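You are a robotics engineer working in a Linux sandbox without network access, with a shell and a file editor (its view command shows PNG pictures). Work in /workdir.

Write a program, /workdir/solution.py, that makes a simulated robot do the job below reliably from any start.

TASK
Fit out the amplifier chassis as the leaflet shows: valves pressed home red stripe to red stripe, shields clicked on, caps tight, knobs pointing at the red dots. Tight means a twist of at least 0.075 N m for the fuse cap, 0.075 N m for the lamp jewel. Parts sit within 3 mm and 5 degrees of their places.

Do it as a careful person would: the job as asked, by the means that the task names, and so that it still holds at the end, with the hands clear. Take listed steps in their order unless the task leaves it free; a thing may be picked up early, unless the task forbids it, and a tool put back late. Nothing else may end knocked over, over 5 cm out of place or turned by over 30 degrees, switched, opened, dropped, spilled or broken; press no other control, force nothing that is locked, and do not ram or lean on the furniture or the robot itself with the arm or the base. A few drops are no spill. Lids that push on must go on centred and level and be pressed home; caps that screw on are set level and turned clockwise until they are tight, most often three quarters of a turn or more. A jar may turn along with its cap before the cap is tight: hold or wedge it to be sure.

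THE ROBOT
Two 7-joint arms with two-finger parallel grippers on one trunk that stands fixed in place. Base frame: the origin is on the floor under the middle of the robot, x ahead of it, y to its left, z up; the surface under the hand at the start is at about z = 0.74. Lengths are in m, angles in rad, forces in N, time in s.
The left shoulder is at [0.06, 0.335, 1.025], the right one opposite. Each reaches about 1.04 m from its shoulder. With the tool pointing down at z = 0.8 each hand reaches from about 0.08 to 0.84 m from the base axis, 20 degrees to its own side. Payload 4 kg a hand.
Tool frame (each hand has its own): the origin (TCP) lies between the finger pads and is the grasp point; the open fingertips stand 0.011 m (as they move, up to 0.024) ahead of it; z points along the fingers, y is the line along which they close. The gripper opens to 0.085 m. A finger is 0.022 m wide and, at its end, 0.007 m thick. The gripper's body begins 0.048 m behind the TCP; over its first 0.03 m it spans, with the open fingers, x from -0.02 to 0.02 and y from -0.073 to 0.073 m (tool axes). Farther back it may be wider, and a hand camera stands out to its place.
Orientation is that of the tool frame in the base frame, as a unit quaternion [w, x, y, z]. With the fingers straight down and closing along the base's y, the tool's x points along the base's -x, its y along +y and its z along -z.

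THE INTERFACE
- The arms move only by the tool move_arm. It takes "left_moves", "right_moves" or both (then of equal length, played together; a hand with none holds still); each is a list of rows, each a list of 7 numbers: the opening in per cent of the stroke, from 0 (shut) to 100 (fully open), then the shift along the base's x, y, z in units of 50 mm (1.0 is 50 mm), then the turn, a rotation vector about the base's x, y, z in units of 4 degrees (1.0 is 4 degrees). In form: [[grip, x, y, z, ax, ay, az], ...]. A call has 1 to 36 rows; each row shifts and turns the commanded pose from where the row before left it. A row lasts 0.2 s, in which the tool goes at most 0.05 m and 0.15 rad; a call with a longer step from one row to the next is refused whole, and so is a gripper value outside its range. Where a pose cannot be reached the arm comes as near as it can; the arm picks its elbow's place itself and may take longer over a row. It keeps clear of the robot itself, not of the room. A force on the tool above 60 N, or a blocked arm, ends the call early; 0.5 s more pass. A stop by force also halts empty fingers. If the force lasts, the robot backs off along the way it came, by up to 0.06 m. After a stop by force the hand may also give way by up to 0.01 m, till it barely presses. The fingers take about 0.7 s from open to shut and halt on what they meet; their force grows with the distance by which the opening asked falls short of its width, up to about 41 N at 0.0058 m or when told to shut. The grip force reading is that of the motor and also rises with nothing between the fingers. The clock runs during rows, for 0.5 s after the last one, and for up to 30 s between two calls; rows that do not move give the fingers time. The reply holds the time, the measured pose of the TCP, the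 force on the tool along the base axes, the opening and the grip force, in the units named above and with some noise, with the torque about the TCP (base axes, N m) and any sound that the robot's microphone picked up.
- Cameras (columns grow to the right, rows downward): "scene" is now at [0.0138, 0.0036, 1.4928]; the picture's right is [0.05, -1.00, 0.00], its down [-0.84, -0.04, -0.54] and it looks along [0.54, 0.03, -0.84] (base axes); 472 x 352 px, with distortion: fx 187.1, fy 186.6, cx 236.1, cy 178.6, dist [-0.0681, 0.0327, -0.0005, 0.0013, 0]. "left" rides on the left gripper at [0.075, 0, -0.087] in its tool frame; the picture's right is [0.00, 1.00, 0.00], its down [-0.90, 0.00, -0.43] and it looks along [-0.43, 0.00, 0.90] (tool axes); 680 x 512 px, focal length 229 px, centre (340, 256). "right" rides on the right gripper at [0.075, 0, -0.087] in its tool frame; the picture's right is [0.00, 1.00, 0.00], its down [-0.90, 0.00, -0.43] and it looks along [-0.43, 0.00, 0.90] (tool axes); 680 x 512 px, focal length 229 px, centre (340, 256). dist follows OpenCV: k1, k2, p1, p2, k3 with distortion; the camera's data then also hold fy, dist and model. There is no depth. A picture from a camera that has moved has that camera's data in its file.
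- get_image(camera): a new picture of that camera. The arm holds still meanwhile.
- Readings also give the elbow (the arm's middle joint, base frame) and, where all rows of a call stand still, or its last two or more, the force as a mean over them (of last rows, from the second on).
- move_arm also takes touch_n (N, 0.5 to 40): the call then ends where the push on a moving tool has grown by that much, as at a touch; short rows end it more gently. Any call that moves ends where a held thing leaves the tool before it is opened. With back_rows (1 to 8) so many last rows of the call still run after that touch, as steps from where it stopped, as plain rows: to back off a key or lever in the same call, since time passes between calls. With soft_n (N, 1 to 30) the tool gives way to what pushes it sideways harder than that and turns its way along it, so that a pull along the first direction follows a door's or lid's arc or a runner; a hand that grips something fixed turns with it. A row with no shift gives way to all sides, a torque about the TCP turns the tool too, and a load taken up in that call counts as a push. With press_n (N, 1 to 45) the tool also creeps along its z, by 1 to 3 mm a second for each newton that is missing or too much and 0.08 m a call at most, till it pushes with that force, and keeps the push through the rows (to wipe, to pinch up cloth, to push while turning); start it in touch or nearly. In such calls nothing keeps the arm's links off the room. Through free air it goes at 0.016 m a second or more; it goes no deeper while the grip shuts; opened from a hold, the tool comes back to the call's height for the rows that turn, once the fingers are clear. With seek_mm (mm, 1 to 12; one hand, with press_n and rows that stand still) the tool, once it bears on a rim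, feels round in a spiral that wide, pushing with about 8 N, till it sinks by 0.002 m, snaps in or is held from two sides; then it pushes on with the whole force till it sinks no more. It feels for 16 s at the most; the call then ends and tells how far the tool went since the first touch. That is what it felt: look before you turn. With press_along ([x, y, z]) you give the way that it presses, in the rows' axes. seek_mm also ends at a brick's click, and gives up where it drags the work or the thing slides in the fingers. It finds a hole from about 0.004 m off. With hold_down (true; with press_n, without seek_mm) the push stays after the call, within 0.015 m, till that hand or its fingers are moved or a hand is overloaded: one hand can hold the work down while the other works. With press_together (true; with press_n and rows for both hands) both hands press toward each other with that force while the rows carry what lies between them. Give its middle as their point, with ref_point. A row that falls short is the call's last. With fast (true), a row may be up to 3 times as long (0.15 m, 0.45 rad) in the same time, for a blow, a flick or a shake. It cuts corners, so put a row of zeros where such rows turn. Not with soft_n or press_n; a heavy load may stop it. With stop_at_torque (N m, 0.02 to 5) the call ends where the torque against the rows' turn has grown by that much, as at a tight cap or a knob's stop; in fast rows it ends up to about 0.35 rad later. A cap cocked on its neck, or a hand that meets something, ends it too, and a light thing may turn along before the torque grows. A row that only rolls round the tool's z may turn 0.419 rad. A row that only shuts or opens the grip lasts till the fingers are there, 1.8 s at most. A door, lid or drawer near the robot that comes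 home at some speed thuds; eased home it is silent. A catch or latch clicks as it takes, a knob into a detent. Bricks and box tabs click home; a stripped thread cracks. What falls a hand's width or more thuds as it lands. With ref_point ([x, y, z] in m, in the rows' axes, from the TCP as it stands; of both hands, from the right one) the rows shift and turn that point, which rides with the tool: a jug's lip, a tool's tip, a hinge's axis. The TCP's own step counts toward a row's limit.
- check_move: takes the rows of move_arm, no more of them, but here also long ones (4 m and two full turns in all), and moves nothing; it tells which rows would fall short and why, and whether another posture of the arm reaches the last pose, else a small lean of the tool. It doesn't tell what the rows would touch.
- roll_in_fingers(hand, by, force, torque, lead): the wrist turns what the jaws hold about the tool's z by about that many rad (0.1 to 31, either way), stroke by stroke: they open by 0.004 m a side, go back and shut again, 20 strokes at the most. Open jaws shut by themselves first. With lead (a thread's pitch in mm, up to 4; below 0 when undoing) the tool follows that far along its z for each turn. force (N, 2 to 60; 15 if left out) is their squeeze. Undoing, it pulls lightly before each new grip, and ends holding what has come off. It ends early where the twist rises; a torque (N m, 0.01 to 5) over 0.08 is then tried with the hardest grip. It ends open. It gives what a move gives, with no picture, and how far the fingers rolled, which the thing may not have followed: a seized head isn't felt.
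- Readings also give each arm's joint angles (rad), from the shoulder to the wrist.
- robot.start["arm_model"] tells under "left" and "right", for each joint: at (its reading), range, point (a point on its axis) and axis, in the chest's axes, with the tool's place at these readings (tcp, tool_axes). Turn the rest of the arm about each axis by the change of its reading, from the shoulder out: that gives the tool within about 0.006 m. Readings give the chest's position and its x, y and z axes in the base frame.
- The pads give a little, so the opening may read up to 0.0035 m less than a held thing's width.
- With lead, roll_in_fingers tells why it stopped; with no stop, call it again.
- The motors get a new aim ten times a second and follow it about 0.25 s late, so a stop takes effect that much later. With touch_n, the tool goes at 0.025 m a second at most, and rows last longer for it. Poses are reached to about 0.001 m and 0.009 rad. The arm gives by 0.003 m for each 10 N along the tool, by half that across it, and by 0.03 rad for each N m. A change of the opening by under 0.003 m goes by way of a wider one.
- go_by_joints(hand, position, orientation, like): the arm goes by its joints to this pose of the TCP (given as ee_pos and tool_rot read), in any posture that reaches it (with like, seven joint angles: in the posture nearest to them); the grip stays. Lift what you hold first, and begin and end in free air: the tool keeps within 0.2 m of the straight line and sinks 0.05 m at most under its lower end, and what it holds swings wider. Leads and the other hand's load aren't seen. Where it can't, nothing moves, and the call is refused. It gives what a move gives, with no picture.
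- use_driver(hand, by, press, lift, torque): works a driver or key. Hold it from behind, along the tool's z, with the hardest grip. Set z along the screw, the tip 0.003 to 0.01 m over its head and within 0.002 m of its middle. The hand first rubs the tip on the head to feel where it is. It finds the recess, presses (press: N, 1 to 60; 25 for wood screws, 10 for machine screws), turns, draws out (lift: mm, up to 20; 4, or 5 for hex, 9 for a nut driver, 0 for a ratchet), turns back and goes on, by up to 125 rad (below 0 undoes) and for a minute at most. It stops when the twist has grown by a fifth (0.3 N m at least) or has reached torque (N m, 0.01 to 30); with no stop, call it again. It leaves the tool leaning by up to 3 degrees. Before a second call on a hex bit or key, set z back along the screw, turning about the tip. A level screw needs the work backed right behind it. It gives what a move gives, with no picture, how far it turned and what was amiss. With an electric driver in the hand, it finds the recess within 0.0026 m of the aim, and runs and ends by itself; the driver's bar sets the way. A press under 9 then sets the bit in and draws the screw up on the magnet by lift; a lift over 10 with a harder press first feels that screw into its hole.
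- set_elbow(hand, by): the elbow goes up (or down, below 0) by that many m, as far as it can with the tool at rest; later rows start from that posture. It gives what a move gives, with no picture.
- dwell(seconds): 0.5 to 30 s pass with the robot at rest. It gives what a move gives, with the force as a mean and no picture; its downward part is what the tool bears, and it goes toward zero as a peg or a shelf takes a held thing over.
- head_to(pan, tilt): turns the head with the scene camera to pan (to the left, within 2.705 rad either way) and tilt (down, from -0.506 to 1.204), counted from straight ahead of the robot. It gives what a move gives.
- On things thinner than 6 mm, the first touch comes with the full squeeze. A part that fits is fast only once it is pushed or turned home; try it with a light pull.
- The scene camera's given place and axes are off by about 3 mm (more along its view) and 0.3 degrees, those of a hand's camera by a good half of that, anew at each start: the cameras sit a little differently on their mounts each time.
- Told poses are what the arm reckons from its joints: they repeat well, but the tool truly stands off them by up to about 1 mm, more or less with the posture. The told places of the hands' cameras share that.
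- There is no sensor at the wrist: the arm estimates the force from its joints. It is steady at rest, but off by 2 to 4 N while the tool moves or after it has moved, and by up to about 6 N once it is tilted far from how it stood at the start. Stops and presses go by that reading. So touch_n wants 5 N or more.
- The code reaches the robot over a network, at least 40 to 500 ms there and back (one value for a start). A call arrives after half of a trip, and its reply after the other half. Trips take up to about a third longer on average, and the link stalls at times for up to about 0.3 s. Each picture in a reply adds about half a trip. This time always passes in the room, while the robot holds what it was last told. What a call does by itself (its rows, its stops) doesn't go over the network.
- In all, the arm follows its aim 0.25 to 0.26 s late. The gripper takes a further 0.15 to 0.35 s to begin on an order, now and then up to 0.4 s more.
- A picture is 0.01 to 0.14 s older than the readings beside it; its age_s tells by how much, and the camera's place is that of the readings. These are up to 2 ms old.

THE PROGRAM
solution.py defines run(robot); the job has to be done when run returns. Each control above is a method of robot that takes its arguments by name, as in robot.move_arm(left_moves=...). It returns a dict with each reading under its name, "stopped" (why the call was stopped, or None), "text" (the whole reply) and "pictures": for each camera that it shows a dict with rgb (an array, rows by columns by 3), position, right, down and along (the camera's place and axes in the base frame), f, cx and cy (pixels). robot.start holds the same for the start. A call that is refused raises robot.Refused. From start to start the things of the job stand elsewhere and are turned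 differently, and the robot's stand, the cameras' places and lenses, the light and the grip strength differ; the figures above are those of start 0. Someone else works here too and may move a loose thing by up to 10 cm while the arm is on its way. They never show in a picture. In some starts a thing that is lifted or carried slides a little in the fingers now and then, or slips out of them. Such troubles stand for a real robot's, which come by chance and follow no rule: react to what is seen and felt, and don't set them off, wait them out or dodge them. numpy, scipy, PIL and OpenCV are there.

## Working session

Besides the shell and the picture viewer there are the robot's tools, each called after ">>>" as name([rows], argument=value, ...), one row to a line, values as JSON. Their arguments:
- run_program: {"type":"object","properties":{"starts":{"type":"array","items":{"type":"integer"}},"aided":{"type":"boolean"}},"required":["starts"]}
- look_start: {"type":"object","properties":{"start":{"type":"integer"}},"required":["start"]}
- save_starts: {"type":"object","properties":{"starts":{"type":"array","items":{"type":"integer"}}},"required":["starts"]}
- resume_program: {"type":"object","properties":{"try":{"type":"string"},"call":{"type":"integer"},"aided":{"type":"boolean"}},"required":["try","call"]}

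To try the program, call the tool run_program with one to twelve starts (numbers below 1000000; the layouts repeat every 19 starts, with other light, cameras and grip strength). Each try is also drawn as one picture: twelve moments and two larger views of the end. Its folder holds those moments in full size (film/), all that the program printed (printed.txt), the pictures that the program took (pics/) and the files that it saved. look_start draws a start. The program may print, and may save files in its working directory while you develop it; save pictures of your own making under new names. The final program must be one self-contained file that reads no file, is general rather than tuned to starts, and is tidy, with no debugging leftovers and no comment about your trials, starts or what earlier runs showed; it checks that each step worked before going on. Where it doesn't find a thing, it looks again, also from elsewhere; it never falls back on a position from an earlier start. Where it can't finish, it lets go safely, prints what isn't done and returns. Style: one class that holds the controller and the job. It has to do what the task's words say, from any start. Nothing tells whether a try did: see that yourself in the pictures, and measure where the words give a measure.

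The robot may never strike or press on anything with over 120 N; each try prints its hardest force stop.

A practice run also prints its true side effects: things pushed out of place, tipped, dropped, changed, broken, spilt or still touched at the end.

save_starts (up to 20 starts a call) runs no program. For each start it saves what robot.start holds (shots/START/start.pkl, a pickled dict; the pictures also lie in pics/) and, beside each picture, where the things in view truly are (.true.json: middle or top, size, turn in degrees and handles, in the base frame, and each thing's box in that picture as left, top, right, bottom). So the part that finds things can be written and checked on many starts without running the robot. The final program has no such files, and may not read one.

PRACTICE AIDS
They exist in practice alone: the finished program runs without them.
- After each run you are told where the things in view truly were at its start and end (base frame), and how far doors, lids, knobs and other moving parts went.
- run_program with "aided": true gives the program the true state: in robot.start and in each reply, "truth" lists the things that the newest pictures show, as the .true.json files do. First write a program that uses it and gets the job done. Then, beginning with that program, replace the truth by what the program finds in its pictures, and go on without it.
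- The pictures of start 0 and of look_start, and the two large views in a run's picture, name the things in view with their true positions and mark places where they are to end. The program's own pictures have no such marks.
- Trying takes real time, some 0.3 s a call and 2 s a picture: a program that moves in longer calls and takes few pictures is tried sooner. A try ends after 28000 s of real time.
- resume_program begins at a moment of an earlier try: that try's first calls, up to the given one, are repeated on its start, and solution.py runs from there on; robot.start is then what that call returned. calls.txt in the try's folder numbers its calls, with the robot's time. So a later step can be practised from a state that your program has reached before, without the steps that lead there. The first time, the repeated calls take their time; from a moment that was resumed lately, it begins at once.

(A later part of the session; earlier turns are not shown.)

```bash
cd /workdir; ls; ls dev runs; wc -l dev/*.py
```

```text
dev
pics
runs
shots
solution.py
start0
v
dev:
C0.pk
__pycache__
ba.py
base.py
chas.py
e1.py
e2.py
e3.py
e4.py
e5.py
e6.py
geo.py
vw.py

runs:
002_start5
003_start0
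004_start0
005_start0
005_start1
005_start2
005_start3
006_start10
006_start11
006_start4
006_start5
006_start6
006_start7
006_start8
006_start9
007_start0
008_start0
009_start0
   31 dev/ba.py
   94 dev/base.py
   69 dev/chas.py
   23 dev/e1.py
   27 dev/e2.py
   24 dev/e3.py
   18 dev/e4.py
   35 dev/e5.py
   30 dev/e6.py
   22 dev/geo.py
   18 dev/vw.py
  391 total
```

```bash
cd /workdir; cat dev/base.py dev/chas.py
```

```text
import numpy as np, pickle, time, sys, json
sys.path.insert(0,'/workdir/dev')
from scipy.spatial.transform import Rotation as Rot
from chas import *
np.set_printoptions(precision=4,suppress=True,linewidth=170)
DOWN = np.diag([-1.0, 1.0, -1.0])
SG={'left':1,'right':-1}
def ry(a): return Rot.from_rotvec([0,np.radians(a),0]).as_matrix()
def rx(a): return Rot.from_rotvec([np.radians(a),0,0]).as_matrix()
def wrap(a): return (a+180)%360-180
class B:
    def __init__(s, robot):
        s.r=robot; s.last=robot.start; s.grip={h:min(100,robot.start[h+'_gripper_width']/0.085*100) for h in SG}; s.log=[]
        s.cmd={h:s.pose(h) for h in SG}
    def pose(s,h):
        q=s.last[h+'_tool_rot']
        return np.array(s.last[h+'_ee_pos']), Rot.from_quat([q[1],q[2],q[3],q[0]]).as_matrix()
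    def split(s,h,R,near=None):
        z=R[:,2]; ax=np.cross([0,0,-1],z); n=np.linalg.norm(ax)
        lean=ax/max(n,1e-9)*np.arctan2(n,-z[2])
        M=Rot.from_rotvec(-lean).as_matrix()@R@DOWN.T
        y=np.degrees(np.arctan2(M[1,0],M[0,0]))
        if near is None:
            p=s.cmd[h][0]; az=np.degrees(np.arctan2(p[1]-SG[h]*.335,p[0]-.06))
            near=az+SG[h]*(180-np.degrees(s.last[h+'_joint angles'][6]))
        return lean, near+wrap(y-near)
    def rows(s,h,p=None,yaw=None,lean=None,grip=None,step=0.045,astep=0.14):
        p0,R0=s.cmd[h]; l0,y0=s.split(h,R0)
        p=p0 if p is None else np.array(p,float)
        if lean is None: lean=l0 if yaw is None else np.zeros(3)
        lean=np.array(lean,float)
        if yaw is None: yaw=y0
        n=max(1,int(np.ceil(max(np.linalg.norm(p-p0)/step,(np.linalg.norm(lean-l0)+np.radians(abs(yaw-y0)))/astep))))
        if grip is not None: s.grip[h]=grip
        out=[]; Rp=R0
        for k in range(1,n+1):
            R=Rot.from_rotvec(l0+(lean-l0)*k/n).as_matrix()@rz(y0+(yaw-y0)*k/n)@DOWN
            out.append([float(s.grip[h])]+list(map(float,(p-p0)/n/0.05))+list(map(float,Rot.from_matrix(R@Rp.T).as_rotvec(degrees=True)/4))); Rp=R
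        return out
    def move(s,h,rows,**k):
        for i in range(0,len(rows),36):
            rr=rows[i:i+36]
            s.last=s.r.move_arm(**{h+'_moves':rr},**k)
            p,R=s.cmd[h]
            for r in rr: p=p+np.array(r[1:4])*.05; R=Rot.from_rotvec(np.array(r[4:])*4,degrees=True).as_matrix()@R
            s.cmd[h]=p,R
            pm,Rm=s.pose(h)
            if s.last['stopped'] or np.linalg.norm(pm-p)>.004 or Rot.from_matrix(R@Rm.T).magnitude()>.04 or 'press_n' in k:
                s.cmd[h]=pm,Rm
            if s.last['stopped']: break
        return s.last
    def go(s,h,p=None,yaw=None,lean=None,grip=None,step=0.045,astep=0.14,settle=1,**k):
        r=s.rows(h,p,yaw,lean,grip,step,astep)
        return s.move(h,r+[[float(s.grip[h]),0,0,0,0,0,0]]*settle,**k)
    def by(s,h,d,**k): return s.go(h,s.cmd[h][0]+np.array(d),**k)
    def hold(s,h,grip=None,n=1,**k):
        if grip is not None: s.grip[h]=grip
        return s.move(h,[[float(s.grip[h]),0,0,0,0,0,0]]*n,**k)
    def pic(s,h,name=None):
        r=s.r.get_image(camera=h)
        p=r['pictures'][h]
        p['width']=s.last.get(h+'_gripper_width'); p['truth']=r.get('truth'); p['hand']=h; p['name']=name
        if h in SG: p['tcp'],p['R']=s.pose(h)
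        pickle.dump(p,open(f'{name}.pkl','wb'))
        return p
    def show(s,h,t=''):
        l=s.last; p,R=s.pose(h); le,y=s.split(h,R)
        print(t,'t',l['clock'],p,np.round(np.degrees(le[:2]),2),round(y,2),'F',l[h+'_ft_force'],'T',l[h+'_ft_torque'],'w',l[h+'_gripper_width'],l[h+'_grasp_force'],l['stopped'] or '')
    def extra(s):
        print('    >',[l for l in s.last['text'].split('\n') if not l.startswith(('left_','right_','chest','head','clock','stopped')) and 'allow a turn' not in l])
from scipy.optimize import least_squares
G=np.array([m[1] for m in MARKS],float)
def calibrate(b,h,o):
    g=SG[h]; V=[]
    b.go(h,o+[-.03,0,.2],0)
    for x,y,yaw,l in [(-.02,0,0,(0,0,0)),(-.02,.07,90,(0,0,0)),(-.02,0,180,(0,0,0)),(-.02,-.07,0,(0,0,0)),(-.02,0,0,(.45,0,0)),(-.02,0,0,(-.45,0,0))]:
        b.go(h,o+[x,g*y,.09],g*yaw,lean=l,settle=2); V.append(View(b.pic(h,f'cal_{h}{len(V)}')))
    b.go(h,o+[-.05,0,.15],0)
    e=[mark(V[0],'octal',o+G[i],np.eye(3),.012) for i in (3,4)]
    o=o+np.mean([x[1]-o-G[i] for x,i in zip(e,(3,4))],0); obs=[]
    for k,v in enumerate(V):
        for i,(kind,_) in enumerate(MARKS):
            s,X=mark(v,kind,o+G[i],np.eye(3),.007)
            if s>.75 and np.linalg.norm(v.project(X)-[340,180])<230: obs.append((k,i,v.project(X),s))
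    def res(x):
        for v in V: v.remount(x[:6])
        P=o+x[6:9]+G@rz(np.degrees(x[9])).T
        return np.concatenate([(V[k].project(P[i])-uv) for k,i,uv,s in obs]+[x[:3]/.002*.2,x[3:6]/.003*.2])
    x=least_squares(res,np.zeros(10),loss='soft_l1',f_scale=.3,x_scale=1e-3).x
    print(h,'mount',x[:6],'origin',o+x[6:9],np.degrees(x[9]))
    return x[:6],o+x[6:9]
def tr(p,name):
    return [(t['centre'],t['yaw'],t['tilt']) for t in (p['truth'] or []) if t['name']==name]
def pct(w): return float(np.clip(w/.085*100,0,100))
import numpy as np, cv2
from scipy.spatial.transform import Rotation as Rot
MM=1e-3
def rz(a): return Rot.from_rotvec([0,0,np.radians(a)]).as_matrix()
class View:
    def __init__(s,p,mount=None):
        s.rgb=p['rgb'].astype(np.float32); s.f=np.array([p['f'],p.get('fy',p['f'])]); s.c=np.array([p['cx'],p['cy']]); s.dist=p.get('dist')
        s.p=np.array(p['position'],float); A=np.stack([p['right'],p['down'],p['along']],1)
        s.R=Rot.from_matrix(A).as_matrix(); s.p0,s.R0=s.p,s.R
        if mount is not None: s.remount(mount)
    def remount(s,m):
        s.p=s.p0+s.R0@m[:3]; s.R=s.R0@Rot.from_rotvec(m[3:]).as_matrix(); return s
    def project(s,X):
        c=(np.asarray(X)-s.p)@s.R; q=c[...,:2]/np.maximum(c[...,2:],1e-3)
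        if s.dist is not None:
            k1,k2,p1,p2,k3=s.dist; x,y=q[...,0],q[...,1]; r=x*x+y*y; g=1+r*(k1+r*(k2+r*k3))
            q=np.stack([x*g+2*p1*x*y+p2*(r+2*x*x),y*g+p1*(r+2*y*y)+2*p2*x*y],-1)
        return q*s.f+s.c-0.5
    def sample(s,X,img=None):
        uv=s.project(X).astype(np.float32)
        return cv2.remap(s.rgb if img is None else img,uv[...,0],uv[...,1],cv2.INTER_LINEAR)
    def ray(s,uv):
        q=(np.asarray(uv)+.5-s.c)/s.f
        return np.concatenate([q,np.ones_like(q[...,:1])],-1)@s.R.T
def grid(o,R,nx,ny,res):
    a=np.arange(-nx,nx+1)*res; b=np.arange(-ny,ny+1)*res
    return o+a[:,None,None]*R[:,0]+b[None,:,None]*R[:,1]
SOCK=[(.126,.0115,.0123),(.080,.0115,.0123),(.034,.0115,.0123),(-.016,.015,.016),(-.068,.015,.016),(-.122,.015,.016)]
def coarse(v,z=0.808):
    res=.002; o=np.array([.58,0,z]); im=v.sample(grid(o,np.eye(3),200,280,res)).mean(2)
    g=grid(np.zeros(3),np.eye(3),40,90,res); best=(-1,)
    for yaw in np.arange(-30,30.1,1.5):
        q=g@rz(yaw); t=np.zeros(q.shape[:2],np.float32)
        for y,_,r in SOCK: t+=np.clip((r-np.hypot(q[...,0],q[...,1]-y))/res+.5,0,1)
        m=((abs(q[...,0]+.005)<.03)&(abs(q[...,1])<.15)).astype(np.float32)
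        sc=np.nan_to_num(cv2.matchTemplate(im,t,cv2.TM_CCOEFF_NORMED,mask=m),posinf=0,neginf=0); sc[sc>1]=0
        i,j=np.unravel_index(sc.argmax(),sc.shape)
        if sc[i,j]>best[0]: best=(sc[i,j],o+[(i+40-200)*res,(j+90-280)*res,0],yaw)
    return best
def soft(d,res): return np.clip(d/res+.5,0,1)
def pattern(kind,q,res):
    """Grey-level or redness pattern of a flat chassis mark at points q (relative to its centre)."""
    x,y=q[...,0],q[...,1]; r=np.hypot(x,y)
    if kind=='dot': return soft(.0018-r,res), r<.0045
    n,ring,hole,a0,lim=(9,.00595,.0009,-144,.0085) if kind=='noval' else (8,.00873,.0015,22.5,.0115)
    t=np.zeros_like(r)
    for a in np.radians(a0+np.arange(n)*(36 if n==9 else 45)):
        t+=soft(hole-np.hypot(x-ring*np.cos(a),y-ring*np.sin(a)),res)
    if n==8: t+=soft(.004-r,res)+soft(.0012-abs(y),res)*soft(x+.0058,res)*soft(-.0038-x,res)
    t+=soft(.0009-abs(y),res)*soft(-(.0047 if n==9 else .0106)-x,res)*soft(x+(.0108 if n==9 else .016),res)
    return -np.minimum(t,1), r<lim+.0035
def peak(sc):
    i,j=np.unravel_index(sc.argmax(),sc.shape); d=[0.,0.]
    if 0<i<sc.shape[0]-1 and 0<j<sc.shape[1]-1:
        for k,(a,b) in enumerate(((sc[i-1,j],sc[i+1,j]),(sc[i,j-1],sc[i,j+1]))): d[k]=.5*(a-b)/(a+b-2*sc[i,j]-1e-9)
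        return sc[i,j],np.array([i+d[0],j+d[1]])-(np.array(sc.shape)-1)/2
    return 0.,np.zeros(2)
def mark(v,kind,X,R,search=.005):
    res=.00025; n=int((.005 if kind=='dot' else .015)/res); m=int(search/res)
    im=v.sample(grid(X,R,n+m,n+m,res))
    im=(im[...,0]-im[...,1])/(im.mean(2)+10) if kind=='dot' else im[...,1]
    t,mask=pattern(kind,grid(np.zeros(3),np.eye(3),n,n,res),res)
    px=np.linalg.norm(X-v.p)/v.f[0]
    t=cv2.GaussianBlur(t.astype(np.float32),(0,0),.7*px/res)
    if kind!='dot': mask=np.hypot(*grid(np.zeros(3),np.eye(3),n,n,res)[...,:2].T).T<(.0105 if kind=='noval' else .014)
    sc=np.nan_to_num(cv2.matchTemplate(np.ascontiguousarray(im),t,cv2.TM_CCOEFF_NORMED,mask=mask.astype(np.float32)),posinf=0,neginf=0)
    s,d=peak(sc)
    return s,X+R[:,:2]@d*res
MARKS=[('noval',(0,y,.012)) for y in (.125,.08,.035)]+[('octal',(0,y,.015)) for y in (-.018,-.068,-.122)]+[('dot',(-.0425,y,0)) for y in (.118,.072,.026,-.020)]
```

```bash
cd /workdir; cat dev/ba.py dev/e3.py dev/geo.py dev/vw.py; cat dev/e6.py
```

```text
import sys,glob; sys.path.insert(0,'/workdir/dev')
from geo import L
from chas import *
from scipy.optimize import least_squares
np.set_printoptions(precision=2,suppress=True,linewidth=170)
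G=np.array([m[1] for m in MARKS],float)
def collect(d,h):
    o=L(d+'/origin.pk')+[0,0,.795]
    V=[View(L(f'{d}/cal_{h}{k}.pkl')) for k in range(len(glob.glob(f'{d}/cal_{h}*')))]
    e=[mark(V[0],'octal',o+G[i],np.eye(3),.012) for i in (3,4)]
    o=o+np.mean([x[1]-o-G[i] for x,i in zip(e,(3,4))],0)
    obs=[]
    for k,v in enumerate(V):
        for i,(kind,_) in enumerate(MARKS):
            s,X=mark(v,kind,o+G[i],np.eye(3),.007)
            if s>.75 and np.linalg.norm(v.project(X)-[340,180])<230: obs.append((k,i,v.project(X),s))
    return o,V,obs
def res(x,o,V,obs,G):
    for v in V: v.remount(x[:6])
    P=o+x[6:9]+G@rz(np.degrees(x[9])).T
    return np.concatenate([(V[k].project(P[i])-uv) for k,i,uv,s in obs]+[x[:3]/.002*.2,x[3:6]/.003*.2])
if __name__=='__main__':
    D=[(d,h,*collect(d,h)) for d in sorted(glob.glob('runs/006_start*')) for h in ('left','right')]
    def allres(y):
        g=G+y[:30].reshape(10,3)
        return np.concatenate([res(y[30+10*j:40+10*j],*d[2:],g) for j,d in enumerate(D)]+[y[:30]*50])
    r=least_squares(allres,np.zeros(30+10*len(D)),loss='soft_l1',f_scale=.3,x_scale=1e-3,max_nfev=15)
    g=G+r.x[:30].reshape(10,3); print(g*1000)
    for j,d in enumerate(D):
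        x=r.x[30+10*j:40+10*j]; e=res(x,*d[2:],g)[:-6].reshape(-1,2); v=d[3][0]; T=np.array([[0,-.9024,-.4309],[1,0,0],[0,-.4309,.9024]])
        print(d[0],d[1],len(e),'rms',np.round(np.sqrt((e**2).mean()),2),'tool off',T@x[:3]*1000,np.degrees(x[3:6]),(d[2]+x[6:9])*1000,np.round(np.degrees(x[9]),2), [np.round(np.sqrt((e[[o[0]==k for o in d[4]]]**2).mean()),2).item() for k in range(len(d[3]))])
import sys; sys.path.insert(0,'/workdir/dev')
from base import *
def run(robot):
    b=B(robot)
    o=coarse(View(robot.start['pictures']['scene']))[1]; o[2]=0
    pickle.dump(o,open('origin.pk','wb'))
    def lo(h,p,yaw):
        az=np.degrees(np.arctan2(SG[h]*p[1]-.335,p[0]-.06))
        return SG[h]*max(yaw,az+10)
    b.go('right',[0.35,-0.45,1.05],-60)
    for h in SG:
        g=SG[h]
        b.go(h,o+[-.03,0,1.0],0)
        for k,(x,y,yaw) in enumerate([(-.02,0,0),(-.02,0,90),(-.02,0,180),(-.02,.07,0),(-.02,-.07,0)]):
            b.go(h,o+[x,g*y,.885],g*yaw,settle=2); b.pic(h,f'cal_{h}{k}')
        for k,l in enumerate([(.45,0,0),(-.45,0,0),(0,-.4,0)]):
            b.go(h,o+[-.02,0,.885],0,lean=l,settle=2); b.pic(h,f'cal_{h}{k+5}')
        b.go(h,o+[-.05,0,.92],0)
        for k,(x,y,yaw) in enumerate([(-.08,0,0),(-.08,.1,0),(-.08,.2,0),(.04,.2,0),(.04,.3,0),(-.08,.3,0),(-.15,.33,90),(-.05,.33,90),(.05,.33,90),(.13,.32,90),(.05,.42,90),(-.1,.42,90),(-.1,.24,270),(.05,.24,270)]):
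            p=o+[x,g*y,.92]
            b.go(h,p,lo(h,p,yaw)); b.pic(h,f'sur_{h}{k}')
        b.go(h,[0.35,g*0.45,1.05],g*200)
    
    b.pic('scene','scene')
import numpy as np, pickle, cv2, json
from scipy.spatial.transform import Rotation as Rot
np.set_printoptions(precision=4,suppress=True,linewidth=170)
def L(f): return pickle.load(open(f,'rb'))
def axes(p): return np.stack([p['right'],p['down'],p['along']],1)
def ray(p,u,v): 
    d=axes(p)@np.array([(u-p['cx'])/p['f'],(v-p['cy'])/p['f'],1]); return d/np.linalg.norm(d)
def proj(p,X):
    c=(np.asarray(X)-p['position'])@axes(p)
    return c[...,:2]/c[...,2:]*p['f']+[p['cx'],p['cy']]
def tri(obs):
    A=np.zeros((3,3));b=np.zeros(3)
    for p,u,v in obs:
        d=ray(p,u,v);M=np.eye(3)-np.outer(d,d);A+=M;b+=M@p['position']
    return np.linalg.solve(A,b)
def onz(p,u,v,z):
    d=ray(p,u,v); return p['position']+d*(z-p['position'][2])/d[2]
def ortho(p,z,x0,x1,y0,y1,res):
    xs=np.arange(x1,x0,-res); ys=np.arange(y1,y0,-res)
    X=np.stack(np.broadcast_arrays(xs[:,None],ys[None,:],z),-1)
    uv=proj(p,X).astype(np.float32)
    return cv2.remap(p['rgb'],uv[...,0],uv[...,1],cv2.INTER_CUBIC)
import sys,pickle,numpy as np
from PIL import Image
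def load(f):
    if f.endswith('.pkl'): return Image.fromarray(pickle.load(open(f,'rb'))['rgb'])
    return Image.open(f).convert('RGB')
if __name__=='__main__':
    # vw.py out scale crop(l,t,r,b|-) rot cols files...
    out,sc,crop,rot,cols=sys.argv[1:6]; sc=float(sc); cols=int(cols)
    ims=[]
    for f in sys.argv[6:]:
        im=load(f)
        if crop!='-': im=im.crop(tuple(map(int,crop.split(','))))
        im=im.rotate(int(rot),expand=True)
        ims.append(im.resize((int(im.width*sc),int(im.height*sc)),Image.BICUBIC))
    w=max(i.width for i in ims); h=max(i.height for i in ims)
    W=Image.new('RGB',(w*cols,h*((len(ims)+cols-1)//cols)))
    for j,im in enumerate(ims): W.paste(im,((j%cols)*w,(j//cols)*h))
    W.save(out)
import sys; sys.path.insert(0,'/workdir/dev')
from base import *
def run(robot):
    b=B(robot); C=pickle.load(open('/workdir/dev/C0.pk','rb'))
    h='right'; o=C[h][1]; b.grip[h]=pct(.028)
    T=o+(-.058,-.122,0); name='fuse cap'
    b.go(h,[T[0],T[1],.88],20); b.go(h,[T[0],T[1],.8417],step=.02)
    b.hold(h,pct(.015),2); b.show(h,'grip')
    for k in range(9):
        b.move(h,[[b.grip[h],0,0,-.0008,0,0,-2]]*3+[[b.grip[h],0,0,0,0,0,0]]*3); b.show(h,'turn'); print('   ',tr(b.pic(h,'x'),name)); 
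        if 'heard' in b.last['text']: b.extra()
    b.hold(h,pct(.028),2); b.by(h,[0,0,.04])
    T=o+(-.058,-.072,0); name='lamp jewel'
    b.go(h,[T[0],T[1],.88],-60,grip=pct(.03)); b.go(h,[T[0],T[1],.8347],step=.02)
    for k in range(2):
        b.last=robot.roll_in_fingers(hand=h,by=6,force=15,torque=.1,lead=1.5); b.show(h,'roll'); b.extra(); print('   ',tr(b.pic(h,'x'),name))
    b.cmd[h]=b.pose(h); b.grip[h]=pct(.03); b.hold(h); b.by(h,[0,0,.06]); b.go(h,[0.35,-0.45,1.05],-60)
    h='left'; o=C[h][1]
    for name,xy,yaw,foot,top,d,tgt,err in [('small valve',(.413,.230),-76,.753,.811,.021,(0,.035,.012),0),('small valve',(.419,.281),-36,.753,.811,.021,(0,.08,.012),6),('small valve',(.471,.223),-131,.753,.811,.021,(0,.125,.012),0)]:
        ztip=top-.024; gy=max(yaw+90,0); n=f'sv{yaw}_'
        b.go(h,[*xy,.92],gy,grip=pct(d+.012)); b.go(h,[*xy,top+.034]); b.pic(h,n+'0')
        b.go(h,[*xy,ztip+.024],step=.02); b.pic(h,n+'1'); b.show(h,'at')
        b.hold(h,pct(d-.004),2); b.show(h,'grip')
        b.by(h,[0,0,.03],step=.01); b.show(h,'lift'); b.extra(); b.pic(h,n+'3')
        L=ztip+.024-foot
        b.go(h,[*xy,.93]); T=o+tgt; py=gy-90-yaw+err
        b.go(h,[T[0],T[1],.93],py); b.go(h,T+[0,0,L+.004]); b.show(h,'hover'); print(tr(b.pic(h,n+'4'),name),T)
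        b.go(h,T+[0,0,L-.009],step=.002,touch_n=6); b.show(h,'touch'); b.extra(); print(tr(b.pic(h,n+'5'),name))
        b.move(h,[[b.grip[h],0,0,0,0,0,0]]*3,press_n=15,seek_mm=2); b.show(h,'seek'); b.extra(); print(tr(b.pic(h,n+'6'),name))
        b.hold(h,pct(d+.008),2); b.show(h,'open'); b.by(h,[0,0,.06],step=.015); b.extra(); print(tr(b.pic(h,n+'7'),name))
```

```bash
cd /workdir; cp dev/e3.py solution.py; python3 dev/vw.py v/a.png 1.6 190,60,490,360 0 4 runs/009_start0/sv-76_{0,1,3,4}.pkl runs/009_start0/sv-36_{0,1,3,4}.pkl runs/009_start0/sv-131_{0,1,3,4}.pkl
```

```text
(no output)
```

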